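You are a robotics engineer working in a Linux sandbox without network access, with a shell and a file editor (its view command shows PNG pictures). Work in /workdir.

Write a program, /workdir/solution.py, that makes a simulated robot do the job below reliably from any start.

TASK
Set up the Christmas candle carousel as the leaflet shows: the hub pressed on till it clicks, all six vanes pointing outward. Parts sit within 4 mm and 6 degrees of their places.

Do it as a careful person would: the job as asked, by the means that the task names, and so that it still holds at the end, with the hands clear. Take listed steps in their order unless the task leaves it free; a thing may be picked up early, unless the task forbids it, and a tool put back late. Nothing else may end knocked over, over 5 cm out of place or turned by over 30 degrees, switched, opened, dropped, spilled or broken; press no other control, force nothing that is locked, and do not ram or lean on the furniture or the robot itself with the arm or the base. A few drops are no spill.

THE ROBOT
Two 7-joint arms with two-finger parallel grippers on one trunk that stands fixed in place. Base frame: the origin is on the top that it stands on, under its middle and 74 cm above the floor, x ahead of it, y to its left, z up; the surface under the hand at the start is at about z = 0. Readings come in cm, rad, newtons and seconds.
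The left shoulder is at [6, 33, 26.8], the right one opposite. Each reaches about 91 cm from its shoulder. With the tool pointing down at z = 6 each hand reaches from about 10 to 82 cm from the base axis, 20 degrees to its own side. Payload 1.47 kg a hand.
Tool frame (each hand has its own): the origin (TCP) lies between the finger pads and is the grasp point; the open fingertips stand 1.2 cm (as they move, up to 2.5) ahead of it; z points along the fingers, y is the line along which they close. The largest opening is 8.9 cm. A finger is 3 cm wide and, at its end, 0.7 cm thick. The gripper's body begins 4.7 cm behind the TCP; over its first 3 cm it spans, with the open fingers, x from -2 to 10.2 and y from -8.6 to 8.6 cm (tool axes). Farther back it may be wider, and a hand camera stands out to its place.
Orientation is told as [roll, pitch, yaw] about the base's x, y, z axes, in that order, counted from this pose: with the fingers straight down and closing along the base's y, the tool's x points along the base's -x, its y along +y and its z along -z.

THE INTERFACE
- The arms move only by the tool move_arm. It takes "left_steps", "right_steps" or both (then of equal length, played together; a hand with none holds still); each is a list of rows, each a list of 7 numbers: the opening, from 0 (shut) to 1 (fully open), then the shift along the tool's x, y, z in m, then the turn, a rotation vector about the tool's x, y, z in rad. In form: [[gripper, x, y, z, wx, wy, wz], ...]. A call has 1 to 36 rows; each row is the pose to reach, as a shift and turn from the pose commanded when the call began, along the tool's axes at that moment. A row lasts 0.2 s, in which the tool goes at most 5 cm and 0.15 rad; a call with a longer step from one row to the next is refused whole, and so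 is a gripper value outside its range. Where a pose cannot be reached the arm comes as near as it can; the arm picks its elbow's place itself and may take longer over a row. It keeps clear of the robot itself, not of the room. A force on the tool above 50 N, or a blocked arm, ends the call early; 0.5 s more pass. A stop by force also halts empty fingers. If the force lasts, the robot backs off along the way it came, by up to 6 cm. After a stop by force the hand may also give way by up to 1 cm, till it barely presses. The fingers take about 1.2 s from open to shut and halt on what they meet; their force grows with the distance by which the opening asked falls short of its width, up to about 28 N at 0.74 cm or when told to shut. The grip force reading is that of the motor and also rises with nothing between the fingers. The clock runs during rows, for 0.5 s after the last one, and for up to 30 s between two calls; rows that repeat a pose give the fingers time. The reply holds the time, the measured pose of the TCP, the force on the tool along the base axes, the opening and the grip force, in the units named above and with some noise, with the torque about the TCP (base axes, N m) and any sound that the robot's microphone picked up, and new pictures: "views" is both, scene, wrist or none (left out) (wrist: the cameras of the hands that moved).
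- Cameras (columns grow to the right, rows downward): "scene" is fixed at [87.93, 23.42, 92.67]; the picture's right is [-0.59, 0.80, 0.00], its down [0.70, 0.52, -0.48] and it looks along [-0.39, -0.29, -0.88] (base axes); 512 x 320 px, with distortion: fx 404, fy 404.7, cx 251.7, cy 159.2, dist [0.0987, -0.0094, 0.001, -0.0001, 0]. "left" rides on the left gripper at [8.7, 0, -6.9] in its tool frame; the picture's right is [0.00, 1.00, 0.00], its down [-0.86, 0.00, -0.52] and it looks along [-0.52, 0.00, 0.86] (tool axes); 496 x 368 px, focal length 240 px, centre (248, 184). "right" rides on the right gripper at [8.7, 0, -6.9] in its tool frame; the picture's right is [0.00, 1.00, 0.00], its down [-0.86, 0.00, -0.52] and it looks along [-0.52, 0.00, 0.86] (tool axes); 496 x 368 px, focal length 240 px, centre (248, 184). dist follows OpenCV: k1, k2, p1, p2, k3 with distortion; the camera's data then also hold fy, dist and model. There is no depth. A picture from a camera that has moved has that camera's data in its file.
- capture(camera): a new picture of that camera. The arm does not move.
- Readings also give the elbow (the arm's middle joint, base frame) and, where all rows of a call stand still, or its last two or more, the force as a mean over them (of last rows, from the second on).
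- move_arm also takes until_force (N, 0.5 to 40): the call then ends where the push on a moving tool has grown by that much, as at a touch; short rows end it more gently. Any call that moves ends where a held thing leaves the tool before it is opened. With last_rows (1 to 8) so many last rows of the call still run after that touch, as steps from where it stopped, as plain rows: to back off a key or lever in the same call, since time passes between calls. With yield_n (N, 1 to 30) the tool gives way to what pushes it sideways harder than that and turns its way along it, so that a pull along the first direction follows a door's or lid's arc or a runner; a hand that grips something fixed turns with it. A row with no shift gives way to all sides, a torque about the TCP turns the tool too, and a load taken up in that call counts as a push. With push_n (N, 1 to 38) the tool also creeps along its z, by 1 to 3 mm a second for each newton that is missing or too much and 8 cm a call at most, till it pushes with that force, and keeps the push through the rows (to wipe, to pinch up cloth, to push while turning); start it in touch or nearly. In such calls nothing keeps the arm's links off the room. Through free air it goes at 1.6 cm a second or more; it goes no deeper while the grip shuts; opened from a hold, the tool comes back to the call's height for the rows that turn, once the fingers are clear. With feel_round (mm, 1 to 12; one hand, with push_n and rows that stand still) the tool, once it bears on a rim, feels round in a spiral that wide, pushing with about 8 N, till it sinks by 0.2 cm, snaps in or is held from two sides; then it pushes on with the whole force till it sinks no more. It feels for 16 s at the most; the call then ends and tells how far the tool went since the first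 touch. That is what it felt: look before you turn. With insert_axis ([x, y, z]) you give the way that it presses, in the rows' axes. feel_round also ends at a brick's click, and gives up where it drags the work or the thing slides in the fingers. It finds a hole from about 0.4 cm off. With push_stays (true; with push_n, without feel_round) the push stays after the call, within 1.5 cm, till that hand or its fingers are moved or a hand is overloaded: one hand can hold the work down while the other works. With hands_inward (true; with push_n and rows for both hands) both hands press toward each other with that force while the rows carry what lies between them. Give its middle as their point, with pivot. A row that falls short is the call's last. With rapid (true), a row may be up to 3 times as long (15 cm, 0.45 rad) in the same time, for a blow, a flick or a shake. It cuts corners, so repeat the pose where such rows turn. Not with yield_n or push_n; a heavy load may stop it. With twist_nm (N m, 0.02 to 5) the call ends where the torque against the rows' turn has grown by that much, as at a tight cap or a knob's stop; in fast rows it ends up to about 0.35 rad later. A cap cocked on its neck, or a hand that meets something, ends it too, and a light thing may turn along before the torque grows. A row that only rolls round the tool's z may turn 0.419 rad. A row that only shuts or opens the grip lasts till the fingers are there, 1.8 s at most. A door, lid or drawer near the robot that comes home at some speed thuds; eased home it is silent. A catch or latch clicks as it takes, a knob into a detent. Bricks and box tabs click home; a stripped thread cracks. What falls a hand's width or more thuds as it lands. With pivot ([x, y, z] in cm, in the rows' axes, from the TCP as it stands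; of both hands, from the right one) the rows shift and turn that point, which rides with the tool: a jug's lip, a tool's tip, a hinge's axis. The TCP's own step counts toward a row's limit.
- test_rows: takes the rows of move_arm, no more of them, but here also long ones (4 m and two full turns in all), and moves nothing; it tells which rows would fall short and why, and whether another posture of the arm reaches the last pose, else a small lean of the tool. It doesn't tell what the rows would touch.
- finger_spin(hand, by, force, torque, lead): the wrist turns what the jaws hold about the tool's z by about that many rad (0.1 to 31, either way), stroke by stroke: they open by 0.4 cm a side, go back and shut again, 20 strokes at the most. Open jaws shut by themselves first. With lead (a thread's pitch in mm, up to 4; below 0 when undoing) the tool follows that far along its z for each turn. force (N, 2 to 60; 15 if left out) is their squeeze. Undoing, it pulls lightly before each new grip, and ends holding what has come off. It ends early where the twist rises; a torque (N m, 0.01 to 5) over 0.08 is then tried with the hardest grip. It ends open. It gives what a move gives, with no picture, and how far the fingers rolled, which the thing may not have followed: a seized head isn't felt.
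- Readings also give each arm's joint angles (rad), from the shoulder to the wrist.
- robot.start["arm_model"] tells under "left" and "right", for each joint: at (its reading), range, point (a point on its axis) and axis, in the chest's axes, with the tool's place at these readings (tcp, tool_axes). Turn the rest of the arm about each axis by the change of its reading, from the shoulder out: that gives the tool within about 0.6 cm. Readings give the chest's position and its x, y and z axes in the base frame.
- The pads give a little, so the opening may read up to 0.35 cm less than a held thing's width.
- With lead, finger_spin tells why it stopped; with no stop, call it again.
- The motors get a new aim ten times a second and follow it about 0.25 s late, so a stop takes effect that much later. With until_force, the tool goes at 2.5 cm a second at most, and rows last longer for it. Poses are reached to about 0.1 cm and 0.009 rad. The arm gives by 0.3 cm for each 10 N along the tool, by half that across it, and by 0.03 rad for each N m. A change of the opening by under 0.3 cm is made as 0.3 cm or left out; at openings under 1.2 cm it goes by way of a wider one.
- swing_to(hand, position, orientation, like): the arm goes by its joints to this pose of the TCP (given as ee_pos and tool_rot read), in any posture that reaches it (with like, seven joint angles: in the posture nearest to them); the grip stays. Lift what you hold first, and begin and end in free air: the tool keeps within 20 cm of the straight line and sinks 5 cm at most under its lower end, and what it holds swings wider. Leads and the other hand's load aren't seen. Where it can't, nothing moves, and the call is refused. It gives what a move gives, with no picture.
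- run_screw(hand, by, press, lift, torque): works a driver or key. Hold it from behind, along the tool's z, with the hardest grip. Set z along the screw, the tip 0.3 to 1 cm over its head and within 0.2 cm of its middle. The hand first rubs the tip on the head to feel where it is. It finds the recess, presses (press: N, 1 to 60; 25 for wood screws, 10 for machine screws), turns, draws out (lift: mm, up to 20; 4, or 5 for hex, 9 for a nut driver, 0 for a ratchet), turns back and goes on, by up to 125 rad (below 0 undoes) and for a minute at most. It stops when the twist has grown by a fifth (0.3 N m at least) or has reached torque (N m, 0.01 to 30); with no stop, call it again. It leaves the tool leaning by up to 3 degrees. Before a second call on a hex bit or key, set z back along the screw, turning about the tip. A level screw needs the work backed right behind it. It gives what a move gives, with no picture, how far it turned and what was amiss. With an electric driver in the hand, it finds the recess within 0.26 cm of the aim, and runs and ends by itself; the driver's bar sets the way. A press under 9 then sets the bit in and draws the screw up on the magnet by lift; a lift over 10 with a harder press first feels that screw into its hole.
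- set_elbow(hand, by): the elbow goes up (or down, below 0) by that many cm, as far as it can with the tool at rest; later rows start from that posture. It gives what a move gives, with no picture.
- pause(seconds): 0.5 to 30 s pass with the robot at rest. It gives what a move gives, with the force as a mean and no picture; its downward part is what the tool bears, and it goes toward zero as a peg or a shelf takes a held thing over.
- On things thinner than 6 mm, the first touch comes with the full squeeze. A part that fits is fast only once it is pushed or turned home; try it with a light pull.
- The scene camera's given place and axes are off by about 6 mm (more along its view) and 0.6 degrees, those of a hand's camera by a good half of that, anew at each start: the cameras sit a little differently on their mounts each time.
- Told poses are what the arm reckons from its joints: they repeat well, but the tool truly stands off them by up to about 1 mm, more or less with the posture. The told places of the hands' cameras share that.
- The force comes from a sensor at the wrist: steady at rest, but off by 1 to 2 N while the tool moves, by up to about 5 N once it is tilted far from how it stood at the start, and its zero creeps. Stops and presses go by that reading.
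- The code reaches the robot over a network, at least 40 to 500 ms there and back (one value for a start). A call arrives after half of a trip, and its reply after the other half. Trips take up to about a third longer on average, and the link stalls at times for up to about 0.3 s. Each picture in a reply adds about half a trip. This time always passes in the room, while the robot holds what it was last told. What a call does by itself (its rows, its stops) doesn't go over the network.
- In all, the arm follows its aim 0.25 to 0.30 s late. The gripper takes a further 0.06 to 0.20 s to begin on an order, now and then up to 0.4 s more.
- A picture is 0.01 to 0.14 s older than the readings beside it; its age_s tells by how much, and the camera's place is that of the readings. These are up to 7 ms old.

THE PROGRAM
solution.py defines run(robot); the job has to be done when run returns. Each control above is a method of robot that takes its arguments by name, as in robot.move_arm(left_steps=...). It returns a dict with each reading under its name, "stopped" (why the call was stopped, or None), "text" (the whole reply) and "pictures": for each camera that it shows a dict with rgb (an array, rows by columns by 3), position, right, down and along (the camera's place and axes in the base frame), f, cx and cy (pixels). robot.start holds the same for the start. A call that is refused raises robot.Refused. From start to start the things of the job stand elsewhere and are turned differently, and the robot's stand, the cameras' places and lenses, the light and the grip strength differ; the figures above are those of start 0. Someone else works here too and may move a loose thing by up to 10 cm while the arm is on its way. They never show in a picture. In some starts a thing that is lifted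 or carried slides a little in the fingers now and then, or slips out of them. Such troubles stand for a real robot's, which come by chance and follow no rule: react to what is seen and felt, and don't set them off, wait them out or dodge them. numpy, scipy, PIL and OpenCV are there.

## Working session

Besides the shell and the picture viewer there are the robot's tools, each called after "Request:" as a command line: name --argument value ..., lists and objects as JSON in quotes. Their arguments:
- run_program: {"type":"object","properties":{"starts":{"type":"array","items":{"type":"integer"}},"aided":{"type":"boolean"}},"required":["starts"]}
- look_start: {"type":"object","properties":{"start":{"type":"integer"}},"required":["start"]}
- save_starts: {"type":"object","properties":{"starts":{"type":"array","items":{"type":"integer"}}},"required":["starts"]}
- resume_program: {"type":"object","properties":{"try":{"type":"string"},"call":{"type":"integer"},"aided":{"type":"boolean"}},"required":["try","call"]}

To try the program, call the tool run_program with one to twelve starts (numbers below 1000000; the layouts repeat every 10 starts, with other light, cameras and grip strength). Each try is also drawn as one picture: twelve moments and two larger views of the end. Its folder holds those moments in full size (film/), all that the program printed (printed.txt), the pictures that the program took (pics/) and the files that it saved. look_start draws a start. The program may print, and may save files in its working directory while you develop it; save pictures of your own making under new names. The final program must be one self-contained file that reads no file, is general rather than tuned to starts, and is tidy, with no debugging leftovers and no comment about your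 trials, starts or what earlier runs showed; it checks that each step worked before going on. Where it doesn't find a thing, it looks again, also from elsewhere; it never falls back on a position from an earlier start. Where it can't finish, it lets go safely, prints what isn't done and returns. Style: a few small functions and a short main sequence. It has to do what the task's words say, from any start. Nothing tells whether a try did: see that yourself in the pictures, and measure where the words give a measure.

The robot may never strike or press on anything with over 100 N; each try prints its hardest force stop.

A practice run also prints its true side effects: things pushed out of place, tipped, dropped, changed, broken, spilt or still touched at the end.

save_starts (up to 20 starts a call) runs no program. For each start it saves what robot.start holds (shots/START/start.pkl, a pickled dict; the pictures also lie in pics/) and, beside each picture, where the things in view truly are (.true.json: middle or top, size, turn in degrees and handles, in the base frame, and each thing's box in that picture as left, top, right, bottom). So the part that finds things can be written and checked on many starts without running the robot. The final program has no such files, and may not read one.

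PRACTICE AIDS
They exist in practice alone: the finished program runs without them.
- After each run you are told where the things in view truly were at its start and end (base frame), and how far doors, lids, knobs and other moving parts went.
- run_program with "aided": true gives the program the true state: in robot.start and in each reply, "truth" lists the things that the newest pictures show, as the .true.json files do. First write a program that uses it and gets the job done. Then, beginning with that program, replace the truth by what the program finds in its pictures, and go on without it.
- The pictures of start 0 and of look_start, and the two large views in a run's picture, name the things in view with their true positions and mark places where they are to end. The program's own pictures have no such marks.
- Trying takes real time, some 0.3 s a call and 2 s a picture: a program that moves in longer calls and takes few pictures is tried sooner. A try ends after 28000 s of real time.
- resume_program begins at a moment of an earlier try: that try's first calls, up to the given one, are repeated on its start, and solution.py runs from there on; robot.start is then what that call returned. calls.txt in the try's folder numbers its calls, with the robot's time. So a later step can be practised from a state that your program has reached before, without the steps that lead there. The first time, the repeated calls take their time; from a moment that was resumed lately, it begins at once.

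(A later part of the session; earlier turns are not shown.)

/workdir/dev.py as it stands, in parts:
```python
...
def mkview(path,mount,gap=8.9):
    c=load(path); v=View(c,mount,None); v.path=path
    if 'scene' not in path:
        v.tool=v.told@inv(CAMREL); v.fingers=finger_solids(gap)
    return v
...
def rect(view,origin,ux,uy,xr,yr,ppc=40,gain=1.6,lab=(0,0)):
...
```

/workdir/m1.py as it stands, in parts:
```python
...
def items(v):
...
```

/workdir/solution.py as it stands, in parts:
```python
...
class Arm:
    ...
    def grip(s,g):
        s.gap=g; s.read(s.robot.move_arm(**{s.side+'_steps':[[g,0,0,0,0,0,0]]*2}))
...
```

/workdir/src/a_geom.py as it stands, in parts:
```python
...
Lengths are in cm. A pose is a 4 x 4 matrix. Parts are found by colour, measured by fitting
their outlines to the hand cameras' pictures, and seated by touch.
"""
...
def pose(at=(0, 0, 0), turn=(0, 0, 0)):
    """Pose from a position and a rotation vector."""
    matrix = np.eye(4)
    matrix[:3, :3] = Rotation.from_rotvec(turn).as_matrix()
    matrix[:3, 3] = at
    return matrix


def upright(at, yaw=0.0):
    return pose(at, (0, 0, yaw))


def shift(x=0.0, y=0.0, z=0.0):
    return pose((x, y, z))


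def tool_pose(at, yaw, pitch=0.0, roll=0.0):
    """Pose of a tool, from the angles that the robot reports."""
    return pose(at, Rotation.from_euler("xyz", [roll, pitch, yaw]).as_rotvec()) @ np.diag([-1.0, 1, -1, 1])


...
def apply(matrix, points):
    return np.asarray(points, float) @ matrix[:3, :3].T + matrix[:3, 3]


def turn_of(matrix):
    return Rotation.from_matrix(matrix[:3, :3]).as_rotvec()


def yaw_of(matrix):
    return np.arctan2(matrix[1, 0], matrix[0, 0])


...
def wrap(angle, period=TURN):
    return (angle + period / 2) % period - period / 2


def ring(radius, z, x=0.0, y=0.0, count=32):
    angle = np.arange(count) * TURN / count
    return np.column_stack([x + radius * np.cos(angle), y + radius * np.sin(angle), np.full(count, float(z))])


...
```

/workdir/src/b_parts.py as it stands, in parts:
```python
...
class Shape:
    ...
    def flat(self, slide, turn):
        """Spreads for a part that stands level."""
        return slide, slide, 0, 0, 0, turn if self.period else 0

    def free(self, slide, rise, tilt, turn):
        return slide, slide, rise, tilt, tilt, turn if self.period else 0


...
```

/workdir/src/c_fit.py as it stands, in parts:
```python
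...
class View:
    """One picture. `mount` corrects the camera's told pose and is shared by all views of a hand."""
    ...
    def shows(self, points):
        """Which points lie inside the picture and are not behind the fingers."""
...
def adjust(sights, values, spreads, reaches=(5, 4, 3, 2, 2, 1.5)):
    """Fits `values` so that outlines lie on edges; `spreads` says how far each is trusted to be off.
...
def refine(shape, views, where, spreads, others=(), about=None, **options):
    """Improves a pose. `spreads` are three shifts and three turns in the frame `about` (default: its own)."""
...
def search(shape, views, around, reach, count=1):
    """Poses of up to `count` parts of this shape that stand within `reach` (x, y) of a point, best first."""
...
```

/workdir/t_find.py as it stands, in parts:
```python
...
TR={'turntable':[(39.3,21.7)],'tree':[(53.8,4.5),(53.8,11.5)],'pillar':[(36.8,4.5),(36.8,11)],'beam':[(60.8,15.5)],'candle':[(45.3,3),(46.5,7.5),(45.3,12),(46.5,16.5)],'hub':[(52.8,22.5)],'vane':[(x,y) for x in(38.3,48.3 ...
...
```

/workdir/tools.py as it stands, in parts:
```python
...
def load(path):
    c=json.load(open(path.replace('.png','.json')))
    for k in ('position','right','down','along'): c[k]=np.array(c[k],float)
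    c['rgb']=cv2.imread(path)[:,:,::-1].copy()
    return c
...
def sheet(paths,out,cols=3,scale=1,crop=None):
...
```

```bash
cd /workdir; cat > src/d_arm.py <<'EOF'
# ---------------------------------------------------------------- moving

class Trouble(Exception):
    """A step did not go as planned."""


class Part:
    def __init__(self, shape, where):
        self.shape, self.pose, self.seated = shape, where, False

    def grasp(self, where=None):
        """The tool's pose for taking the part."""
        return (self.pose if where is None else where) @ tool_pose(self.shape.grip, 0, self.shape.lean)


def raised(where, height):
    return shift(z=height) @ where


def heading(tool):
    return np.arctan2(-tool[0, 1], tool[1, 1])


def blend(start, end, part, swing=0.0):
    """The pose `part` of the way from start to end, going `swing` round the vertical on the way."""
    rest = turn_of(inv(upright((0, 0, 0), swing) @ start) @ end)
    between = upright((0, 0, 0), swing * part) @ start @ pose(turn=rest * part)
    between[:3, 3] = (1 - part) * start[:3, 3] + part * end[:3, 3]
    return between


def line(start, end, step):
    count = int(np.ceil(max(np.linalg.norm(end[:3, 3] - start[:3, 3]) / step,
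                            np.linalg.norm(turn_of(inv(start) @ end)) / 0.13, 1)))
    return [blend(start, end, k / count) for k in range(1, count + 1)]


def gripper_points(gap):
    """The lowest points of the fingers, their links, the body and the camera, in the tool's frame."""
    half = gap / 2
    fingers = [(x, side * y, z) for x in (-1.6, 0, 1.6) for side in (-1, 1)
               for y, z in ((half, 2.5), (half + 0.8, 2.5), (half + 2.2, -0.3), (half + 4.2, -2.5))]
    body = [(x, y, -4.7) for x in np.arange(-2, 10.3, 1.52) for y in (-2.4, -0.8, 0.8, 2.4)]
    return np.vstack([fingers, body, ring(3.8, -11, count=12)])


class Skyline:
    """Map of the heights of parts, each widened by a margin."""

    CORNER, CELL = np.array([0.0, -90.0]), 0.25

    def __init__(self, parts, margin, floor):
        heights = np.full((720, 400), floor, np.float32)
        bodies = [apply(part.pose, solid.corners) for part in parts for solid in part.shape.solids]
        for body in sorted(bodies, key=lambda corners: corners[:, 2].max()):
            cv2.fillConvexPoly(heights, cv2.convexHull(self.cells(body)), max(floor, float(body[:, 2].max())))
        size = 2 * round(margin / self.CELL) + 1
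        self.heights = cv2.dilate(heights, cv2.getStructuringElement(cv2.MORPH_ELLIPSE, (size, size)))

    def cells(self, points):
        return np.round((points[:, :2] - self.CORNER) / self.CELL).astype(np.int32)

    def clearance(self, points):
        column, row = np.clip(self.cells(points), 0, (399, 719)).T
        return (points[:, 2] - self.heights[row, column]).min()


class Arm:
    def __init__(self, robot, side):
        self.robot, self.side, self.sign = robot, side, 1 if side == "left" else -1
        self.shoulder = np.add(robot.start["chest position"], robot.start["arm_model"][side]["point"][0])
        self.mount, self.opening = np.zeros(6), 1.0
        self.load, self.hold = None, None  # the part in the fingers and its pose in the tool's frame
        self.read(robot.start)

    def read(self, reply):
        roll, pitch, yaw = reply[self.side + "_tool_rot"]
        self.pose = tool_pose(reply[self.side + "_ee_pos"], yaw, pitch, roll)
        self.gap, self.force = reply[self.side + "_finger_gap"], np.array(reply[self.side + "_contact_force"])
        self.wrist_angle, self.reply = reply[self.side + "_joint angles"][6], reply
        if self.load:
            self.load.pose = self.pose @ self.hold

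    def look(self):
        return View(self.robot.capture(camera=self.side)["pictures"][self.side], self.mount, self.pose, self.gap)

    def follow(self, poses, **options):
        """Goes through the poses, one for each row. Returns whether a touch that was asked for ended it."""
        while poses:
            steps = [inv(self.pose) @ where for where in poses[:min(35, 22 if self.turns_far(poses) else 35)]]
            poses = poses[len(steps):]
            rows = [[float(v) for v in (self.opening, *step[:3, 3] / 100, *turn_of(step))] for step in steps]
            try:
                self.read(self.robot.move_arm(**{self.side + "_steps": rows + rows[-1:]}, **options))
            except self.robot.Refused as refusal:
                raise Trouble(f"a move was refused: {refusal}")
            stopped = self.reply["stopped"]
            if stopped and "as much as was asked" not in stopped and "feel_round" not in options:
                raise Trouble(stopped)
            if stopped:
                return True
        return False

    def turns_far(self, poses):
        return max(np.linalg.norm(turn_of(inv(self.pose) @ where)) for where in poses[:35]) > 2.9

    def go(self, target, step=3.0, **options):
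        return self.follow(line(self.pose, target, step), **options)

    def settle(self, target, step=1.5):
        """Goes to a pose in free air and takes up what error is left, at the foot of the load."""
        point = self.hold[:3, 3] if self.load else (0, 0, 2)
        for _ in range(4):
            self.go(target, step)
            error = np.linalg.norm((apply(self.pose, point) - apply(target, point))[:2])
            if error < 0.025:
                break
        if error > 0.3:
            raise Trouble(f"the {self.side} arm does not reach")

    def set_gap(self, gap):
        self.opening = min(gap / 8.9, 1.0)
        self.follow([self.pose])

    def bearing(self, tool):
        return np.arctan2(tool[1, 3] - self.shoulder[1], tool[0, 3] - self.shoulder[0])

    def twist(self, tool):
        """Roughly the last joint's angle at a pose."""
        return abs(wrap(heading(tool) - np.pi - self.bearing(tool)))

    def stretch(self, tool):
        return np.linalg.norm(apply(tool, (0, 0, -24.7)) - self.shoulder)

    def swing_towards(self, target):
        """The turn round the vertical that keeps the last joint within its range."""
        swings = wrap(heading(target) - heading(self.pose)) + np.array([-TURN, 0, TURN])
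        ends = self.wrist_angle + self.sign * (swings - self.bearing(target) + self.bearing(self.pose))
        return swings[np.argmin(np.abs(ends))]

    def travel(self, target, parts):
        """Goes up, over whatever stands in the way, and down to the target."""
        skyline = Skyline([part for part in parts if part is not self.load], margin=2.0, floor=5.0)
        body = gripper_points(max(self.gap, 8.9 * self.opening))
        if self.load:
            body = np.vstack([body, apply(self.hold, self.load.shape.points)])
        swing = self.swing_towards(target)
        count = int(max(np.linalg.norm((target - self.pose)[:2, 3]) / 1.0, abs(swing) / 0.06,
                        np.linalg.norm(turn_of(inv(self.pose) @ target)) / 0.06)) + 1
        way = [blend(self.pose, target, k / count, swing) for k in range(count + 1)]
        level = np.array([where[2, 3] for where in way])
        need = level + [max(0, 1.5 - skyline.clearance(apply(where, body))) for where in way]
        need = (need - 0.8 * np.abs(np.subtract.outer(range(count + 1), range(count + 1)))).max(axis=1)
        need = np.minimum(np.maximum.accumulate(need), np.maximum.accumulate(need[::-1])[::-1])
        way = [raised(where, lift) for where, lift in zip(way, need - level)]
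        way = [self.pose] + way[:-1:2] + [way[-1], target]
        self.follow([where for start, end in zip(way, way[1:]) for where in line(start, end, 3.2)])
        if np.linalg.norm((self.pose - target)[:3, 3]) > 1.0:
            raise Trouble(f"the {self.side} arm does not reach")


EOF
cat > src/e_job.py <<'EOF'
# ---------------------------------------------------------------- the bench

KIT = {TURNTABLE: 1, TREE: 2, PILLAR: 2, BEAM: 1, CANDLE: 4, HUB: 1, VANE: 6}


class Bench:
    """The two arms and what is known of the parts."""

    def __init__(self, robot):
        self.robot, self.arms = robot, [Arm(robot, "left"), Arm(robot, "right")]
        self.base, self.parts = None, []

    def loose(self, shape):
        return [part for part in self.parts if part.shape is shape and not part.seated]

    def around(self, part):
        """The parts that may hide this one."""
        return [(other.shape, other.pose) for other in self.parts if other is not part and other is not self.base
                and np.linalg.norm((other.pose - part.pose)[:2, 3]) < 16]

    def measure(self, part, views, spreads, **options):
        return refine(part.shape, views, part.pose, spreads, self.around(part), **options)

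    def park(self, arm):
        rest = tool_pose(arm.shoulder * (1, 1.3, 0) + (38, 0, 30), np.pi)
        if np.linalg.norm((arm.pose - rest)[:3, 3]) > 2:
            arm.travel(rest, self.parts)

    def make_room(self, arm):
        self.park(self.arms[arm is self.arms[0]])

    def view_from(self, arm, offset, yaw=np.pi):
        """A picture from a place told from the middle of the base."""
        arm.travel(tool_pose(self.base.pose[:3, 3] + offset, yaw), self.parts)
        return arm.look()


def find_base(bench):
    def views():
        for arm in bench.arms:
            yield View(bench.robot.start["pictures"][arm.side], arm.mount, arm.pose)
        for arm in bench.arms:
            bench.park(arm)
        yield View(bench.robot.capture(camera="scene")["pictures"]["scene"], np.zeros(6))
        for arm in bench.arms:
            bench.make_room(arm)
            arm.travel(tool_pose((54, 14 * arm.sign, 32), np.pi), [])
            yield arm.look()

    for view in views():
        for where in search(BASE, [view], (50, 0), (22, 45)):
            if view.shows(apply(where, BASE.points)).mean() > 0.7:
                return Part(BASE, where)
    raise Trouble("the base was not found")


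def calibrate(bench, arm):
    """Works out how the hand's camera sits, from views all round the base. Returns wide views of the kit."""
    bench.make_room(arm)
    close = [bench.view_from(arm, (-2.5 * np.cos(yaw), -2.5 * np.sin(yaw), height), yaw)
             for yaw, height in zip(arm.sign * rad([90, 180, 270, 180]), (21, 13, 21, 24))]
    wide = [bench.view_from(arm, (5, arm.sign * side, 29)) for side in (14, 34)]
    start = (search(BASE, close[3:], bench.base.pose[:2, 3], (4, 4)) or [bench.base.pose])[0]

    def sights(values):
        arm.mount[:] = values[:6]
        bench.base.pose = start @ pose(values[6:9], values[9:])
        return [(view, BASE, bench.base.pose, ()) for view in close + wide[:1]]

    _, share = adjust(sights, np.zeros(12), [0.4] * 3 + [0.008] * 3 + [0.6, 0.6, 0.02, 0.002, 0.002, 0.03],
                      (14, 11, 8, 6, 4, 3, 2, 2, 1.5, 1.5))
    if share < 0.45:
        raise Trouble(f"the {arm.side} camera could not be calibrated")
    return wide


def survey(bench, views):
    """Finds all the loose parts, looking again from elsewhere for any that are missing."""
    for yaw in (None, 135, 225):
        for arm in bench.arms if yaw else ():
            bench.make_room(arm)
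            views = views[1:] + [bench.view_from(arm, (3, 24 * arm.sign, 27), rad(yaw))]
        for shape, count in KIT.items():
            if len(bench.loose(shape)) < count:
                found = search(shape, views, bench.base.pose[:2, 3], (22, 50), count)
                bench.parts = [part for part in bench.parts if part.shape is not shape]
                bench.parts += [Part(shape, where) for where in found]
        missing = [shape.name for shape, count in KIT.items() if len(bench.loose(shape)) < count]
        if not missing:
            return
    raise Trouble("not found: " + ", ".join(missing))


# ---------------------------------------------------------------- one part

def alike(shape, where):
    """The poses in which a part is the same as in this one."""
    return [where @ upright((0, 0, 0), yaw) for yaw in np.arange(0, TURN - 0.01, shape.period or TURN / 12)]


def open_gap(shape):
    return min(shape.width + 1.6, 8.9)


def plan(bench, parts, host, seat):
    """Chooses the part, the arm and the grip that strain the arm least and leave room for the fingers."""
    options = []
    for part in parts:
        shape = part.shape
        skyline = Skyline([other for other in bench.parts if other is not part], margin=1.0, floor=-9.0)
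        for where in alike(shape, part.pose):
            take = part.grasp(where)
            cramped = max(0, 1 - skyline.clearance(apply(take, gripper_points(open_gap(shape)))))
            for goal in alike(shape, seat) if shape.period else [seat]:
                put = part.grasp(host.pose @ goal)
                for arm in bench.arms:
                    stretches, twists = (arm.stretch(take), arm.stretch(put)), (arm.twist(take), arm.twist(put))
                    cost = max(stretches) + 0.2 * sum(stretches) + sum(twists) + 20 * min(cramped, 1) + cramped
                    options.append((cost + 0.5 * abs(wrap(heading(take) - heading(put))), part, where, arm, goal))
    _, part, part.pose, arm, goal = min(options, key=lambda option: option[0])
    return part, arm, goal


def relocate(bench, arm, part):
    """Searches for a part that is no longer where it was."""
    views, (x, y) = [], part.pose[:2, 3]
    known = [other.pose[:2, 3] for other in bench.parts if other is not part and other.shape is part.shape]
    for yaw, reach in ((180, 14), (140, 14), (220, 25)):
        arm.travel(tool_pose((x + 1, y, 27), rad(yaw)), bench.parts)
        views.append(arm.look())
        for where in search(part.shape, views, (x, y), (reach, reach), len(known) + 1):
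            if all(np.linalg.norm(where[:2, 3] - spot) > 1.5 for spot in known):
                part.pose = where
                return
    raise Trouble(f"the {part.shape.name} is gone")


def pick(bench, arm, part):
    shape = part.shape
    arm.opening = open_gap(shape) / 8.9
    arm.travel(raised(part.grasp(), max(6, shape.height - shape.grip[2] + 4)), bench.parts)
    where, share = bench.measure(part, [arm.look()], shape.flat(0.2, 0.03))
    if share < 0.35 or np.linalg.norm((where - part.pose)[:2, 3]) > 0.6:
        relocate(bench, arm, part)
        raise Trouble(f"the {shape.name} has moved")
    part.pose = where
    arm.go(raised(part.grasp(), 4))
    if arm.go(part.grasp(), 0.5, until_force=6) and arm.pose[2, 3] > part.grasp()[2, 3] + 0.3:
        raise Trouble(f"the fingers met something beside the {shape.name}")
    arm.settle(part.grasp())
    arm.set_gap(0)
    if abs(arm.gap - shape.width) > 0.35:
        arm.set_gap(open_gap(shape))
        raise Trouble(f"the fingers missed the {shape.name}")
    arm.load, arm.hold = part, inv(part.grasp(np.eye(4)))
    arm.go(raised(arm.pose, 3), 0.5)


def check_hold(bench, arm, view):
    """Measures how the part sits in the fingers."""
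    part = arm.load
    spin = 0.03 if part.shape in (TURNTABLE, HUB) else 0.002
    where, share = bench.measure(part, [view], (0.05, 0.02, 0.05, 0.002, 0.004, spin), about=arm.pose)
    arm.hold, part.pose = inv(arm.pose) @ where, where


def aim(bench, arm, host, seat):
    """Brings the part near its seat and measures both in one picture."""
    shape = arm.load.shape
    aside = {BEAM: shift(y=5 * arm.sign), HUB: shift(x=6)}.get(shape, shift())
    arm.travel(raised(host.pose @ seat @ aside @ inv(arm.hold), shape.depth + 3), bench.parts)
    view = arm.look()
    spreads = (0.1, 0.1, 0, 0, 0, 0.005) if host is bench.base else host.shape.free(0.1, 0.03, 0.01, 0.05)
    where, share = bench.measure(host, [view], spreads)
    if share < 0.35:
        raise Trouble(f"the {host.shape.name} is not to be seen")
    host.pose = where
    check_hold(bench, arm, view)


def insert(arm, goal, force=8):
    """Lowers the load into its seat, feeling round for the hole if it lands on the rim."""
    tool, depth = goal @ inv(arm.hold), arm.load.shape.depth
    arm.settle(raised(tool, depth + 0.5))
    arm.go(raised(tool, -0.4), 0.1, until_force=force)
    if arm.pose[2, 3] - tool[2, 3] > 0.3:
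        down = arm.pose[:3, :3].T @ (0, 0, -1)
        arm.follow([arm.pose] * 3, push_n=14, feel_round=3, insert_axis=[float(v) for v in down])
    if arm.pose[2, 3] - tool[2, 3] > 0.3:
        raise Trouble(f"the {arm.load.shape.name} does not go in")


def press_hub(arm, goal):
    tool = goal @ inv(arm.hold)
    arm.settle(raised(tool, HUB.depth + 0.5))
    arm.go(raised(tool, -1.0), 0.1, until_force=6)
    arm.follow([arm.pose] * 12, push_n=30)


def release(bench, arm):
    """Lets go, draws back and measures where the part stands. Returns how well it is seen."""
    part, arm.load = arm.load, None
    shape = part.shape
    arm.set_gap(open_gap(shape))
    arm.go(raised(arm.pose, max(6, shape.height - shape.grip[2] + 4)), 1.0)
    part.pose, share = bench.measure(part, [arm.look()], shape.free(0.1, 0.1, 0.015, 0.04))
    return share


def install(bench, shape, host, seat):
    """Puts one part of this shape at `seat` (in the host's frame) and returns it."""
    for _ in range(4):
        part, arm, goal = plan(bench, bench.loose(shape), host, seat)
        bench.make_room(arm)
        try:
            pick(bench, arm, part)
            break
        except Trouble as trouble:
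            print(trouble)
    aim(bench, arm, host, goal)
    (press_hub if shape is HUB else insert)(arm, host.pose @ goal)
    release(bench, arm)
    part.seated = True
    return part


# ---------------------------------------------------------------- the job

def seat_at(shape, x, y, top, yaw=0.0):
    """The seat in a hole whose rim is at `top`. A round part is held with the camera away from `yaw`."""
    return upright((x, y, top - shape.depth), yaw)


def assemble(bench):
    base = bench.base
    turntable = install(bench, TURNTABLE, base, seat_at(TURNTABLE, 0, 0, 4.3))
    for x, y in TREE_HOLES:
        install(bench, TREE, turntable, seat_at(TREE, x, y, 3.15, np.arctan2(-y, -x)))
    for x, y in SOCKETS:
        install(bench, PILLAR, base, seat_at(PILLAR, x, y, 3.47, np.arctan2(-y, -x)))
    install(bench, BEAM, base, upright((0, 0, 15.27), TURN / 4))
    for x, y in sorted(CUPS, key=lambda cup: cup[1]):
        install(bench, CANDLE, base, seat_at(CANDLE, x, y, 3.66, np.arctan2(0, -x)))
    hub = install(bench, HUB, turntable, seat_at(HUB, 0, 0, 17.4, TURN / 4))
    for hole in VANE_HOLES:
        install(bench, VANE, hub, hole @ seat_at(VANE, 0, 0, 2.0))


def run(robot):
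    bench = Bench(robot)
    try:
        bench.base = find_base(bench)
        bench.base.pose = upright(bench.base.pose[:3, 3], wrap(yaw_of(bench.base.pose), np.pi))
        bench.parts = [bench.base]
        survey(bench, [view for arm in bench.arms for view in calibrate(bench, arm)])
        assemble(bench)
    except Trouble as trouble:
        print("Not finished:", trouble)
EOF
cat > devhook.py <<'EOF'


# ---- development logging
import time as _time, pickle as _pickle
np.set_printoptions(precision=2, suppress=True, linewidth=200)
_S = {'n': 0, 'truth': [], 'bench': None}
def _p(w): return f"{w[:3,3]} yaw{np.degrees(yaw_of(w)):.1f} tilt{np.degrees(w[:2,2]).round(1)}"
def _true(shape, w):
    c = apply(w, (5.13 if shape is VANE else 0, 0, shape.height / 2))
    T = [t for t in _S['truth'] if shape.name in t['name']]
    if not T: return ''
    t = min(T, key=lambda t: np.linalg.norm(c - t['centre']))
    return f" TRUE-est {t['centre'] - c} yaw{t['yaw']} tilt{t['tilt']}"
def _dump():
    b = _S['bench']
    if b and b.base:
        st = dict(parts=[(p.shape.name, p.pose.tolist(), p.seated) for p in b.parts],
                  arms=[(a.mount.tolist(), a.opening, b.parts.index(a.load) if a.load in b.parts else None, None if a.hold is None else a.hold.tolist(), a.pose.tolist(), a.gap) for a in b.arms])
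        _pickle.dump(st, open(f"st{_S['n']:03d}.pkl", 'wb'))
class _Rob:
    def __init__(s, r): s._r = r; s.start = r.start; s.Refused = r.Refused
    def __getattr__(s, name):
        def call(**kw):
            if name == 'capture': _dump()
            r = getattr(s._r, name)(**kw); _S['n'] += 1
            if r.get('truth'): _S['truth'] = r['truth']['things'] if isinstance(r['truth'], dict) else r['truth']
            side = 'left' if 'left_steps' in kw else 'right' if 'right_steps' in kw else None
            extra = [l for l in r['text'].split('\n') if not l.startswith(('left_', 'right_', 'time', 'chest', 'taken', 'left j', 'right j', 'pictures', 'truth'))]
            opts = {k: v for k, v in kw.items() if not k.endswith('steps') and k != 'insert_axis'}
            if side and (opts or extra or _S.get('all')):
                print(f"   #{_S['n']} t{r['time']:.0f} {side[0]} {opts} {r[side+'_ee_pos']} F{r[side+'_contact_force']} g{r[side+'_finger_gap']} el{r[side+'_elbow'][2]} j7 {r[side+'_joint angles'][6]}",
                      ' | '.join(extra).replace('the force on the tool changed by as much as was asked; the commanded pose now lies on the row\'s line, as far along as the tool got', 'touch')[:420])
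            return r
        return call
_measure = Bench.measure
def _m(self, part, views, spreads, **o):
    w, sh = _measure(self, part, views, spreads, **o)
    d = inv(part.pose) @ w
    print(f"  #{_S['n']} fit {part.shape.name} {_p(w)} moved{d[:3,3]} {np.degrees(turn_of(d)).round(1)} share {sh:.2f}" + _true(part.shape, w))
    return w, sh
Bench.measure = _m
def _wrap(name, before=None, after=None):
    f = globals()[name]
    def g(*a, **k):
        if before: before(*a, **k)
        r = f(*a, **k)
        if after: after(r, *a, **k)
        return r
    globals()[name] = g
_wrap('calibrate', after=lambda r, b, a: print('calib', a.side, (a.mount * [1, 1, 1, 57.3, 57.3, 57.3]), _p(b.base.pose)))
_wrap('survey', after=lambda r, b, v: print('survey', [(p.shape.name[:3], *p.pose[:2, 3].round(2).tolist()) for p in b.parts]))
_wrap('pick', before=lambda b, a, p: (_dump(), print(f"PICK #{_S['n']} {p.shape.name} {a.side} {_p(p.pose)}")))
_wrap('release', before=lambda b, a: print(f"  release #{_S['n']} at {_p(a.load.pose)}"))
_init = Bench.__init__
def _i(self, robot): _init(self, robot); _S['bench'] = self
Bench.__init__ = _i
_run = run
def run(robot):
    _run(_Rob(robot)); print('cpu', _time.process_time())
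EOF
cat > build.sh <<'EOF'
#!/bin/bash
cd /workdir; cat src/*.py > solution.py; for f in "$@"; do cat $f >> solution.py; done; python3 -m py_compile solution.py && wc -l solution.py
EOF
chmod +x build.sh; ./build.sh devhook.py
cat > fake.py <<'EOF'
"""kinematic stand-in to check the code paths and routes without the simulator"""
from dev import *
from t_find import TR
class Fake:
    class Refused(Exception): pass
    def __init__(s):
        s.start=pickle.load(open('shots/0/start.pkl','rb')); s.r=dict(s.start); s.n=0; s.t=0
    def move_arm(s,**k):
        side='left' if 'left_steps' in k else 'right'; rows=np.array(k[side+'_steps']); assert len(rows)<=36
        a=s.r[side+'_tool_rot'];P=tool_pose(s.r[side+'_ee_pos'],a[2],a[1],a[0]);last=P;sg=1 if side=='left' else -1;j=list(s.r[side+'_joint angles'])
        br=lambda T:np.arctan2(T[1,3]-33*sg,T[0,3]-6)
        for r in rows:
            Q=P@pose(r[1:4]*100,r[4:]);d=inv(last)@Q
            assert np.linalg.norm(d[:3,3])<5 and np.linalg.norm(turn_of(d))<.15,(d,)
            j[6]+=sg*(wrap(heading(Q)-heading(last))-br(Q)+br(last));last=Q;s.top=max(s.top,Q[2,3]);s.j=max(s.j,abs(j[6]))
        s.r=dict(s.r);s.r[side+'_ee_pos']=Q[:3,3];s.r[side+'_joint angles']=j
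        s.r[side+'_tool_rot']=Rotation.from_matrix(Q[:3,:3]@np.diag([-1,1,-1])).as_euler('xyz');s.r[side+'_finger_gap']=rows[-1,0]*8.9 or s.w
        s.n+=1;s.t+=.2*len(rows)+.8;return s.r
import dev
for dx in (0,5):
    R=Fake();R.top=R.j=0;b=Bench(R);b.base=Part(BASE,upright((46.8+dx,-13.5,1)));b.parts=[b.base]
    for S in KIT: b.parts+=[Part(S,upright((x+dx,y,S.rest),{BEAM:TURN/4,VANE:-TURN/4,HUB:TURN/4}.get(S,0))) for x,y in TR[S.name]]
    Arm.look=lambda s:None; Bench.measure=lambda s,p,*a,**k:(p.pose,1)
    if not dx: pk,rl=dev.pick,dev.release
    def pick(b,a,p): R.w=p.shape.width;pk(b,a,p);R.top=0;R.j=0;print(p.shape.name,a.side,a.pose[:3,3].round(1),'yaw',round(np.degrees(heading(a.pose))),'str',round(a.stretch(a.pose)),end=' -> ')
    def release(b,a): print(a.pose[:3,3].round(1),'yaw',round(np.degrees(heading(a.pose))),'str',round(a.stretch(a.pose)),'top',round(R.top),'j',round(R.j,1));return rl(b,a)
    dev.pick,dev.release=pick,release
    assemble(b);print(R.n,R.t)
EOF
python3 fake.py
```

```text
888 solution.py
turntable left [39.3 21.7 19.3] yaw 180 str 39 -> [ 46.8 -13.5  17.7] yaw 180 str 64 top 30 j 0.9
tree right [53.8  4.5  8.2] yaw 90 str 58 -> [ 43.2 -13.5   8.5] yaw 0 str 38 top 25 j 2.7
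tree right [53.8 11.5  8.2] yaw 90 str 62 -> [ 50.4 -13.5   8.5] yaw 180 str 54 top 24 j 2.8
pillar right [36.8  4.5 16.7] yaw -120 str 51 -> [ 46.8 -21.   15.1] yaw 90 str 44 top 34 j 2.3
pillar right [36.8 11.  16.7] yaw -120 str 56 -> [46.8 -6.  15.1] yaw -90 str 51 top 22 j 0.5
beam left [60.8 15.5  6.8] yaw 90 str 58 -> [ 46.8 -13.5  18.7] yaw 90 str 64 top 26 j 1.2
candle right [45.3  3.  10.2] yaw -120 str 54 -> [ 53.3 -20.    9. ] yaw 180 str 50 top 25 j 0.7
candle right [46.5  7.5 10.2] yaw -90 str 58 -> [ 40.3 -20.    9. ] yaw 0 str 37 top 25 j 2.3
candle right [45.3 12.  10.2] yaw -120 str 60 -> [53.3 -7.   9. ] yaw 180 str 54 top 21 j 1.0
candle left [46.5 16.5 10.2] yaw 150 str 44 -> [40.3 -7.   9. ] yaw 0 str 53 top 18 j 2.3
hub left [52.8 22.5  6.6] yaw 150 str 48 -> [ 46.8 -13.5  20.2] yaw 150 str 64 top 26 j 0.4
vane right [ 38.3 -31.6   9.4] yaw -90 str 33 -> [ 43.2 -11.4  22. ] yaw 150 str 47 top 27 j 1.5
vane right [ 38.3 -44.6   9.4] yaw -90 str 35 -> [ 43.2 -15.6  22. ] yaw -150 str 46 top 27 j 1.5
vane right [ 48.3 -44.6   9.4] yaw -90 str 44 -> [ 46.8 -17.6  22. ] yaw -90 str 48 top 27 j 1.4
vane right [ 58.3 -31.6   9.4] yaw -90 str 53 -> [ 50.4 -15.6  22. ] yaw -30 str 52 top 27 j 1.8
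vane right [ 58.3 -44.6   9.4] yaw -90 str 54 -> [ 50.4 -11.5  22. ] yaw 30 str 53 top 27 j 2.8
vane right [ 48.3 -31.6   9.4] yaw -90 str 43 -> [46.8 -9.4 22. ] yaw 90 str 51 top 27 j 2.5
200 557.3999999999997
turntable left [44.3 21.7 19.3] yaw 180 str 43 -> [ 51.8 -13.5  17.7] yaw 180 str 67 top 30 j 0.8
tree left [58.8 11.5  8.2] yaw 90 str 59 -> [ 48.2 -13.5   8.5] yaw 0 str 60 top 25 j 2.3
tree right [58.8  4.5  8.2] yaw 90 str 62 -> [ 55.4 -13.5   8.5] yaw 180 str 58 top 24 j 2.6
pillar right [41.8  4.5 16.7] yaw -120 str 54 -> [ 51.8 -21.   15.1] yaw 90 str 49 top 34 j 2.3
pillar right [41.8 11.  16.7] yaw -120 str 59 -> [51.8 -6.  15.1] yaw -90 str 55 top 22 j 0.6
beam left [65.8 15.5  6.8] yaw 90 str 62 -> [ 51.8 -13.5  18.7] yaw 90 str 67 top 26 j 1.3
candle right [50.3  3.  10.2] yaw -120 str 58 -> [ 58.3 -20.    9. ] yaw 180 str 54 top 25 j 0.7
candle right [51.5  7.5 10.2] yaw -90 str 61 -> [ 45.3 -20.    9. ] yaw 0 str 42 top 25 j 2.4
candle right [50.3 12.  10.2] yaw -120 str 64 -> [58.3 -7.   9. ] yaw 180 str 59 top 21 j 0.9
candle left [51.5 16.5 10.2] yaw 150 str 49 -> [45.3 -7.   9. ] yaw 0 str 56 top 18 j 2.3
hub left [57.8 22.5  6.6] yaw 150 str 53 -> [ 51.8 -13.5  20.2] yaw 150 str 68 top 26 j 0.3
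vane right [ 43.3 -31.6   9.4] yaw -90 str 38 -> [ 48.2 -11.4  22. ] yaw 150 str 51 top 27 j 1.4
vane right [ 43.3 -44.6   9.4] yaw -90 str 40 -> [ 48.2 -15.5  22. ] yaw -150 str 50 top 27 j 1.4
vane right [ 53.3 -44.6   9.4] yaw -90 str 49 -> [ 51.8 -17.6  22. ] yaw -90 str 52 top 27 j 1.4
vane right [ 63.3 -31.6   9.4] yaw -90 str 58 -> [ 55.4 -15.6  22. ] yaw -30 str 56 top 27 j 1.8
vane right [ 63.3 -44.6   9.4] yaw -90 str 59 -> [ 55.4 -11.4  22. ] yaw 30 str 57 top 27 j 2.8
vane right [ 53.3 -31.6   9.4] yaw -90 str 48 -> [51.8 -9.4 22. ] yaw 90 str 55 top 27 j 2.5
199 546.5999999999997
```

Request:
run_program --starts '[0]' --aided true

```text
start 0: the program ran to its end; ended at 174 s after 66 calls; force stops 0; side effects: carousel table is still touched; carousel tree0 is still touched; picture: runs/007_start0/film.png
truly, at the start (base frame, cm): white turntable middle [39.3, 21.7, 10.0], turned 90.0 degrees; wooden fir tree middle [53.8, 4.5, 4.3], turned 90.0 degrees; wooden fir tree middle [53.8, 11.5, 4.3], turned 90.0 degrees; turned pillar middle [36.8, 4.5, 8.7], turned 90.0 degrees; turned pillar middle [36.8, 11.0, 8.7], turned 90.0 degrees; red cross beam middle [60.8, 15.5, 1.7], turned 90.0 degrees; short ivory candle middle [45.3, 3.0, 4.6], turned 90.0 degrees; short ivory candle middle [46.5, 7.5, 4.6], turned 90.0 degrees; short ivory candle middle [45.3, 12.0, 4.6], turned 90.0 degrees; short ivory candle middle [46.5, 16.5, 4.6], turned 90.0 degrees; wooden vane middle [58.3, -35.1, 4.0], turned -90.0 degrees; wooden vane middle [48.3, -35.1, 4.0], turned -90.0 degrees; wooden vane middle [38.3, -35.1, 4.0], turned -90.0 degrees; wooden vane middle [58.3, -48.1, 4.0], turned -90.0 degrees; wooden vane middle [48.3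, -48.1, 4.0], turned -90.0 degrees; wooden vane middle [38.3, -48.1, 4.0], turned -90.0 degrees
truly, at the end (base frame, cm): white turntable middle [46.8, -13.5, 11.9], turned 90.0 degrees; wooden fir tree middle [43.6, -13.5, 10.6], turned 31.0 degrees; wooden fir tree middle [53.8, 11.5, 4.3], turned 90.0 degrees; turned pillar middle [36.8, 4.5, 8.7], turned 90.0 degrees; turned pillar middle [36.8, 11.0, 8.7], turned 90.0 degrees; red cross beam middle [60.8, 15.5, 1.7], turned 90.0 degrees; short ivory candle middle [45.3, 3.0, 4.6], turned 90.0 degrees; short ivory candle middle [46.5, 7.5, 4.6], turned 90.0 degrees; short ivory candle middle [45.3, 12.0, 4.6], turned 90.0 degrees; short ivory candle middle [46.5, 16.5, 4.6], turned 90.0 degrees; wooden vane middle [58.3, -35.1, 4.0], turned -90.0 degrees; wooden vane middle [48.3, -35.1, 4.0], turned -90.0 degrees; wooden vane middle [38.3, -35.1, 4.0], turned -90.0 degrees; wooden vane middle [58.3, -48.1, 4.0], turned -90.0 degrees; wooden vane middle [48.3, -48.1, 4.0], turned -90.0 degrees; wooden vane middle [38.3, -48.1, 4.0], turned -90.0 degrees
calib left [ 0.01  0.37 -0.11  0.35 -0.02 -0.06] [ 46.79 -13.51   1.  ] yaw-0.1 tilt[-0. -0.]
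calib right [ 0.03 -0.02 -0.26 -0.03 -0.06  0.05] [ 46.8  -13.53   1.  ] yaw-0.0 tilt[-0.  0.]
survey [('bas', 46.8, -13.53), ('tur', 39.38, 21.68), ('tre', 53.83, 4.5), ('tre', 53.8, 11.48), ('pil', 36.77, 4.54), ('pil', 36.8, 11.03), ('bea', 60.83, 15.47), ('can', 45.27, 2.98), ('can', 46.49, 16.48), ('can', 27.97, -14.65), ('can', 45.29, 11.97), ('hub', 52.83, 22.48), ('van', 48.28, -30.05), ('van', 58.28, -30.06), ('van', 38.23, -30.06), ('van', 38.23, -43.07), ('van', 58.25, -43.09), ('van', 48.27, -43.08)]
PICK #28 turntable left [39.38 21.68  1.3 ] yaw179.8 tilt[0. 0.]
  #30 fit turntable [39.34 21.68  1.3 ] yaw179.9 tilt[0. 0.] moved[ 0.03 -0.    0.  ] [0.  0.  0.1] share 0.89 TRUE-est [-0.04  0.02  0.  ] yaw90.0 tilt0
   #32 t93 l {'until_force': 6} [39.37, 21.64, 16.31] F[-0.1, 0.0, -0.1] g2.16 el55.9 j7 0.497 
  #40 fit base [ 46.8 -13.5   1. ] yaw-0.1 tilt[-0.  0.] moved[0.01 0.03 0.  ] [-0. -0. -0.] share 0.85
  #40 fit turntable [ 46.95 -13.47   8.3 ] yaw-179.4 tilt[-0.3 -0.1] moved[-0.09 -0.04 -0.04] [-0.1  0.2  0.5] share 0.66 TRUE-est [-0.   -0.02  0.  ] yaw91.0 tilt0
   #45 t122 l {'until_force': 8} [46.8, -13.56, 18.16] F[-0.6, 0.4, 4.9] g0.61 el48.9 j7 0.768 
  release #45 at [ 46.85 -13.55   3.12] yaw-180.0 tilt[-0.  0.]
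  #48 fit turntable [ 46.85 -13.53   3.14] yaw-179.8 tilt[0.2 0. ] moved[-0.   -0.03  0.02] [-0.  -0.2  0.1] share 0.68 TRUE-est [-0.08  0.02  0.06] yaw90.0 tilt0
PICK #49 tree right [53.83  4.5   1.4 ] yaw60.0 tilt[0. 0.]
  #51 fit tree [53.87  4.42  1.4 ] yaw60.0 tilt[0. 0.] moved[-0.05 -0.07  0.  ] [ 0.  0. -0.] share 0.46 TRUE-est [-0.07  0.08  0.  ] yaw90.0 tilt0
   #53 t146 r {'until_force': 6} [53.85, 4.47, 5.17] F[0.1, 0.1, -0.1] g3.97 el48.41 j7 2.491 
  #62 fit turntable [ 46.85 -13.62   3.13] yaw-179.8 tilt[-0.  -0.3] moved[ 0.01  0.09 -0.01] [-0.3  0.2  0. ] share 0.80 TRUE-est [-0.04  0.16  0.07] yaw90.0 tilt0
  #62 fit tree [ 43.31 -13.53   9.31] yaw0.3 tilt[0.1 0.1] moved[ 0.01 -0.   -0.  ] [ 0. -0. -0.] share 0.26 TRUE-est [-0.01  0.02  0.09] yaw31.0 tilt0
Not finished: the right arm does not reach
cpu 15.779274146
```

```bash
cd /workdir; ls runs/007_start0 runs/007_start0/pics | tr '\n' ' '; tail -6 runs/007_start0/calls.txt; python3 -c "
from tools import *
p=sorted(glob.glob('runs/007_start0/pics/*right.png'));f=sorted(glob.glob('runs/007_start0/film/*'));print(f[-3:])
sheet([p[-1],f[-1]],'v/a.png',2,1.5)"
```

```text
runs/007_start0: calls.txt film film.png pics printed.txt solution.py st003.pkl st005.pkl st007.pkl st009.pkl st011.pkl st013.pkl st016.pkl st018.pkl st020.pkl st022.pkl st024.pkl st026.pkl st028.pkl st029.pkl st039.pkl st047.pkl st049.pkl st050.pkl st061.pkl  runs/007_start0/pics: 000_left.json 000_left.png 000_right.json 000_right.png 000_scene.json 000_scene.png 006_left.json 006_left.png 008_left.json 008_left.png 011_left.json 011_left.png 014_left.json 014_left.png 016_left.json 016_left.png 019_left.json 019_left.png 023_right.json 023_right.png 025_right.json 025_right.png 028_right.json 028_right.png 031_right.json 031_right.png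 033_right.json 033_right.png 036_right.json 036_right.png 040_left.json 040_left.png 054_left.json 054_left.png 064_left.json 064_left.png 069_right.json 069_right.png 082_right.json 082_right.png 61 168.1 s move_arm
62 168.5 s capture
63 170.2 s move_arm
64 171.6 s move_arm
65 172.9 s move_arm
66 174.2 s move_arm
['runs/007_start0/film/09_142s.png', 'runs/007_start0/film/10_162s.png', 'runs/007_start0/film/11_174s.png']
```

View /workdir/v/a.png

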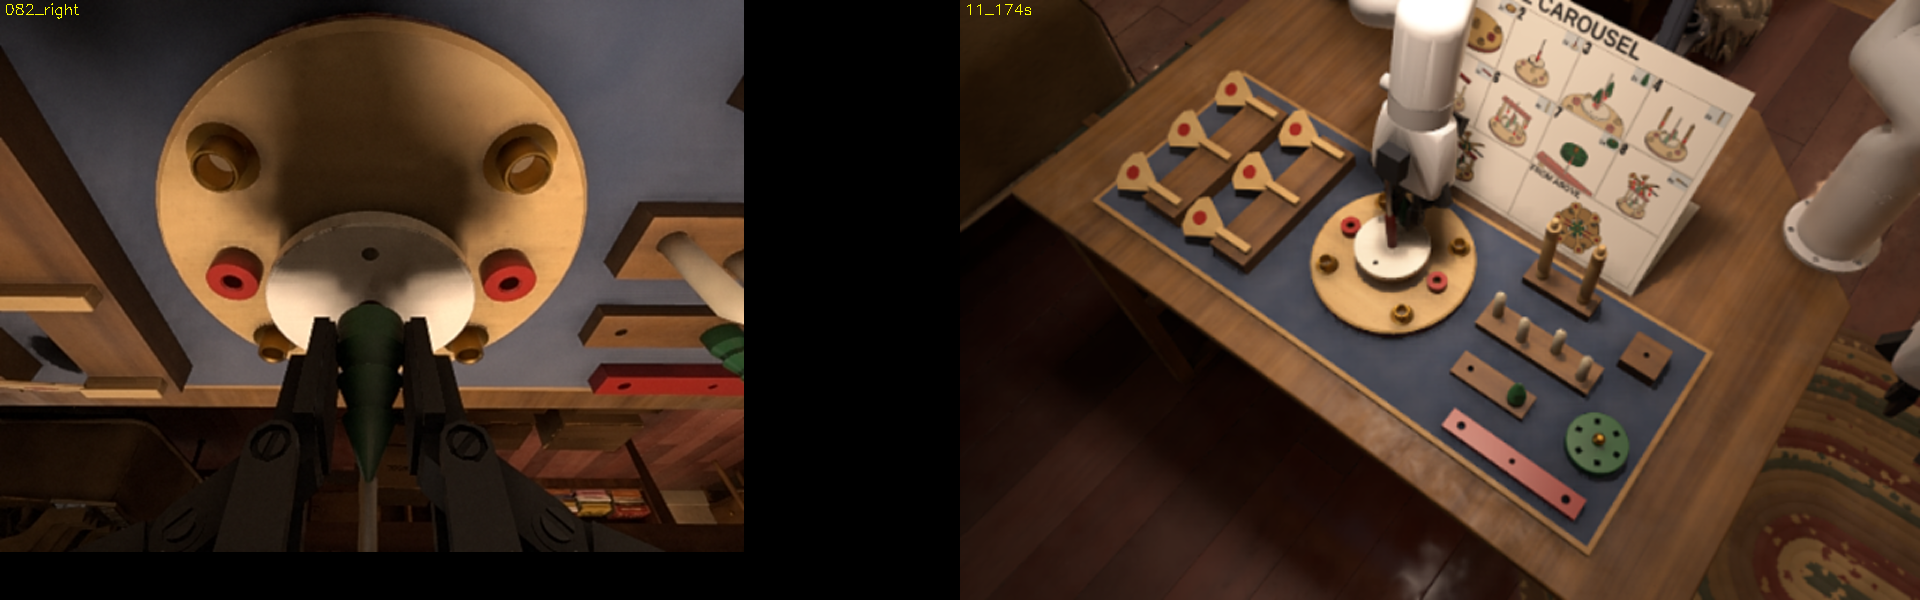

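```bash
cd /workdir; cat > mkresume.py <<'EOF'
import sys,pickle,glob
run,n=sys.argv[1],int(sys.argv[2])
st=pickle.load(open(glob.glob(f'/workdir/runs/{run}_*/st{n:03d}.pkl')[0],'rb'))
open('/workdir/resume.py','w').write(f'''
_ST={st!r}
_S['n']={n}
def _restore(robot):
    b=Bench(robot); names={{s.name:s for s in [BASE,*KIT]}}
    for nm,w,seated in _ST['parts']:
        p=Part(names[nm],np.array(w)); p.seated=seated; b.parts.append(p)
    b.base=b.parts[0]
    for a,(m,op,load,hold,_,_) in zip(b.arms,_ST['arms']):
        a.mount[:]=m; a.opening=op
        if load is not None: a.load,a.hold=b.parts[load],np.array(hold)
    return b
_install=install
def install(bench,shape,host,seat):
    for p in bench.parts:
        if p.seated and p.shape is shape and np.linalg.norm((p.pose-host.pose@seat)[:2,3])<1: return p
    return _install(bench,shape,host,seat)
def run(robot):
    if 'arm_model' not in robot.start:
        robot.start['arm_model']={{s:{{'point':[[6,y,0]]}} for s,y in (('left',33),('right',-33))}}
    b=_restore(_Rob(robot))
    try: _main(b)
    except Trouble as t: print('Not finished',t)
_main=assemble
''')
EOF
python3 mkresume.py 007 61; cat > extra.py <<'EOF'
def _main(b):
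    a=b.arms[1]; print(a.reply['text'])
    t=raised(a.pose,-2.5); a.go(t,1.5); print(t[:3,3],a.reply['text'][a.reply['text'].find('right_ee'):])
EOF
./build.sh devhook.py resume.py extra.py
```

```text
915 solution.py
```

Request:
resume_program --try "007_start0" --call 61 --aided true

```text
start 0: the program ran to its end; ended at 170 s after 1 calls; force stops 0; side effects: carousel table is still touched; carousel tree0 is still touched; picture: runs/008_start0/film.png
truly, at the start (base frame, cm): white turntable middle [39.3, 21.7, 10.0], turned 90.0 degrees; wooden fir tree middle [53.8, 4.5, 4.3], turned 90.0 degrees; wooden fir tree middle [53.8, 11.5, 4.3], turned 90.0 degrees; turned pillar middle [36.8, 4.5, 8.7], turned 90.0 degrees; turned pillar middle [36.8, 11.0, 8.7], turned 90.0 degrees; red cross beam middle [60.8, 15.5, 1.7], turned 90.0 degrees; short ivory candle middle [45.3, 3.0, 4.6], turned 90.0 degrees; short ivory candle middle [46.5, 7.5, 4.6], turned 90.0 degrees; short ivory candle middle [45.3, 12.0, 4.6], turned 90.0 degrees; short ivory candle middle [46.5, 16.5, 4.6], turned 90.0 degrees; wooden vane middle [58.3, -35.1, 4.0], turned -90.0 degrees; wooden vane middle [48.3, -35.1, 4.0], turned -90.0 degrees; wooden vane middle [38.3, -35.1, 4.0], turned -90.0 degrees; wooden vane middle [58.3, -48.1, 4.0], turned -90.0 degrees; wooden vane middle [48.3, -48.1, 4.0], turned -90.0 degrees; wooden vane middle [38.3, -48.1, 4.0], turned -90.0 degrees
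truly, at the end (base frame, cm): white turntable middle [46.8, -13.5, 11.9], turned 90.0 degrees; wooden fir tree middle [43.6, -13.4, 10.6], turned 31.0 degrees; wooden fir tree middle [53.8, 11.5, 4.3], turned 90.0 degrees; turned pillar middle [36.8, 4.5, 8.7], turned 90.0 degrees; turned pillar middle [36.8, 11.0, 8.7], turned 90.0 degrees; red cross beam middle [60.8, 15.5, 1.7], turned 90.0 degrees; short ivory candle middle [45.3, 3.0, 4.6], turned 90.0 degrees; short ivory candle middle [46.5, 7.5, 4.6], turned 90.0 degrees; short ivory candle middle [45.3, 12.0, 4.6], turned 90.0 degrees; short ivory candle middle [46.5, 16.5, 4.6], turned 90.0 degrees; wooden vane middle [58.3, -35.1, 4.0], turned -90.0 degrees; wooden vane middle [48.3, -35.1, 4.0], turned -90.0 degrees; wooden vane middle [38.3, -35.1, 4.0], turned -90.0 degrees; wooden vane middle [58.3, -48.1, 4.0], turned -90.0 degrees; wooden vane middle [48.3, -48.1, 4.0], turned -90.0 degrees; wooden vane middle [38.3, -48.1, 4.0], turned -90.0 degrees
time: 168.1
left_ee_pos: [44.17, 42.86, 30.17]
left_tool_rot: [0.002, -0.003, 3.133]
left_contact_force: [0.1, 0.1, -0.5]
left_wrist_torque: [-0.01, 0.01, 0.0]
left_finger_gap: 2.21
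left_grip_force: 0.0
left_joint angles: [0.592, -0.393, -0.71, 2.112, -0.257, 1.344, -0.031]
left_elbow: [1.7, 40.0, 55.39]
right_ee_pos: [43.31, -13.51, 13.17]
right_tool_rot: [-0.002, -0.207, 0.005]
right_contact_force: [-0.2, 0.0, -0.2]
right_wrist_torque: [-0.01, -0.02, 0.0]
right_finger_gap: 2.37
right_grip_force: 28.1
right_joint angles: [0.386, -0.122, 0.127, 2.536, -0.166, 0.553, -2.501]
right_elbow: [7.21, -31.8, 56.49]
right joints allow a turn about the tool's z of: [6.283, -0.524]
chest position: [-0.01, -0.01, 26.8]
chest axes: [[1.0, 0.0, 0.0], [0.0, 1.0, 0.0], [0.0, 0.0, 1.0]]
[ 43.31 -13.51  10.67] right_ee_pos: [43.59, -13.41, 11.47]
right_tool_rot: [0.005, -0.231, 0.003]
right_contact_force: [-0.7, -0.8, 10.9]
right_wrist_torque: [0.06, -0.39, -0.05]
right_finger_gap: 2.37
right_grip_force: 28.2
right_joint angles: [0.375, -0.08, 0.131, 2.56, -0.215, 0.464, -2.456]
right_elbow: [8.42, -31.31, 56.4]
right joints allow a turn about the tool's z of: [5.585, -0.524]
chest position: [-0.01, -0.01, 26.8]
chest axes: [[1.0, 0.0, 0.0002], [0.0, 1.0, 0.0], [-0.0002, 0.0, 1.0]]
```

```bash
cd /workdir; cat > extra.py <<'EOF'
def _main(b):
    l,a=b.arms
    a.go(raised(a.pose,14)); a.go(tool_pose((54,-14,27),0)); 
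    a.go(tool_pose((54,-3,20),0))
    l.travel(tool_pose((54,20,36),rad(270)),b.parts)
    l.go(tool_pose((54,15,32),rad(270),rad(-52)))
    for yaw in (0,-90):
        a.go(tool_pose((54,-3,20),rad(yaw))); l.look(); print(a.pose.round(4).tolist())
EOF
./build.sh devhook.py resume.py extra.py
```

```text
920 solution.py
```

Request:
resume_program --try "007_start0" --call 61

```text
start 0: the program ran to its end; ended at 188 s after 9 calls; force stops 0; side effects: carousel tree0 is still touched; picture: runs/009_start0/film.png
truly, at the start (base frame, cm): white turntable middle [39.3, 21.7, 10.0], turned 90.0 degrees; wooden fir tree middle [53.8, 4.5, 4.3], turned 90.0 degrees; wooden fir tree middle [53.8, 11.5, 4.3], turned 90.0 degrees; turned pillar middle [36.8, 4.5, 8.7], turned 90.0 degrees; turned pillar middle [36.8, 11.0, 8.7], turned 90.0 degrees; red cross beam middle [60.8, 15.5, 1.7], turned 90.0 degrees; short ivory candle middle [45.3, 3.0, 4.6], turned 90.0 degrees; short ivory candle middle [46.5, 7.5, 4.6], turned 90.0 degrees; short ivory candle middle [45.3, 12.0, 4.6], turned 90.0 degrees; short ivory candle middle [46.5, 16.5, 4.6], turned 90.0 degrees; wooden vane middle [58.3, -35.1, 4.0], turned -90.0 degrees; wooden vane middle [48.3, -35.1, 4.0], turned -90.0 degrees; wooden vane middle [38.3, -35.1, 4.0], turned -90.0 degrees; wooden vane middle [58.3, -48.1, 4.0], turned -90.0 degrees; wooden vane middle [48.3, -48.1, 4.0], turned -90.0 degrees; wooden vane middle [38.3, -48.1, 4.0], turned -90.0 degrees
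truly, at the end (base frame, cm): white turntable middle [46.8, -13.5, 11.9], turned 90.0 degrees; wooden fir tree middle [54.0, -2.8, 19.4], turned -56.0 degrees; wooden fir tree middle [53.8, 11.5, 4.3], turned 90.0 degrees; turned pillar middle [36.8, 4.5, 8.7], turned 90.0 degrees; turned pillar middle [36.8, 11.0, 8.7], turned 90.0 degrees; red cross beam middle [60.8, 15.5, 1.7], turned 90.0 degrees; short ivory candle middle [45.3, 3.0, 4.6], turned 90.0 degrees; short ivory candle middle [46.5, 7.5, 4.6], turned 90.0 degrees; short ivory candle middle [45.3, 12.0, 4.6], turned 90.0 degrees; short ivory candle middle [46.5, 16.5, 4.6], turned 90.0 degrees; wooden vane middle [58.3, -35.1, 4.0], turned -90.0 degrees; wooden vane middle [48.3, -35.1, 4.0], turned -90.0 degrees; wooden vane middle [38.3, -35.1, 4.0], turned -90.0 degrees; wooden vane middle [58.3, -48.1, 4.0], turned -90.0 degrees; wooden vane middle [48.3, -48.1, 4.0], turned -90.0 degrees; wooden vane middle [38.3, -48.1, 4.0], turned -90.0 degrees
[[-1.0, 0.002, -0.009, 54.04], [0.002, 1.0, 0.003, -3.07], [0.009, 0.003, -1.0, 20.02], [0.0, 0.0, 0.0, 1.0]]
[[-0.0018, 1.0, 0.004, 54.02], [1.0, 0.0018, 0.0, -2.98], [-0.0, 0.004, -1.0, 19.98], [0.0, 0.0, 0.0, 1.0]]
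```

```bash
cd /workdir; python3 -c "
from dev import *
p=sorted(glob.glob('runs/009_start0/pics/*left.png'))[-2:];m=np.array([0.01,0.37,-0.11,.006,0,-.001])
row([rect(mkview(q,m),(54,-3,20),(1,0,0),(0,0,1),(-12,12),(-5,22),ppc=28,gain=1.8) for q in p],'v/a.png')"
```

```text
(no output)
```

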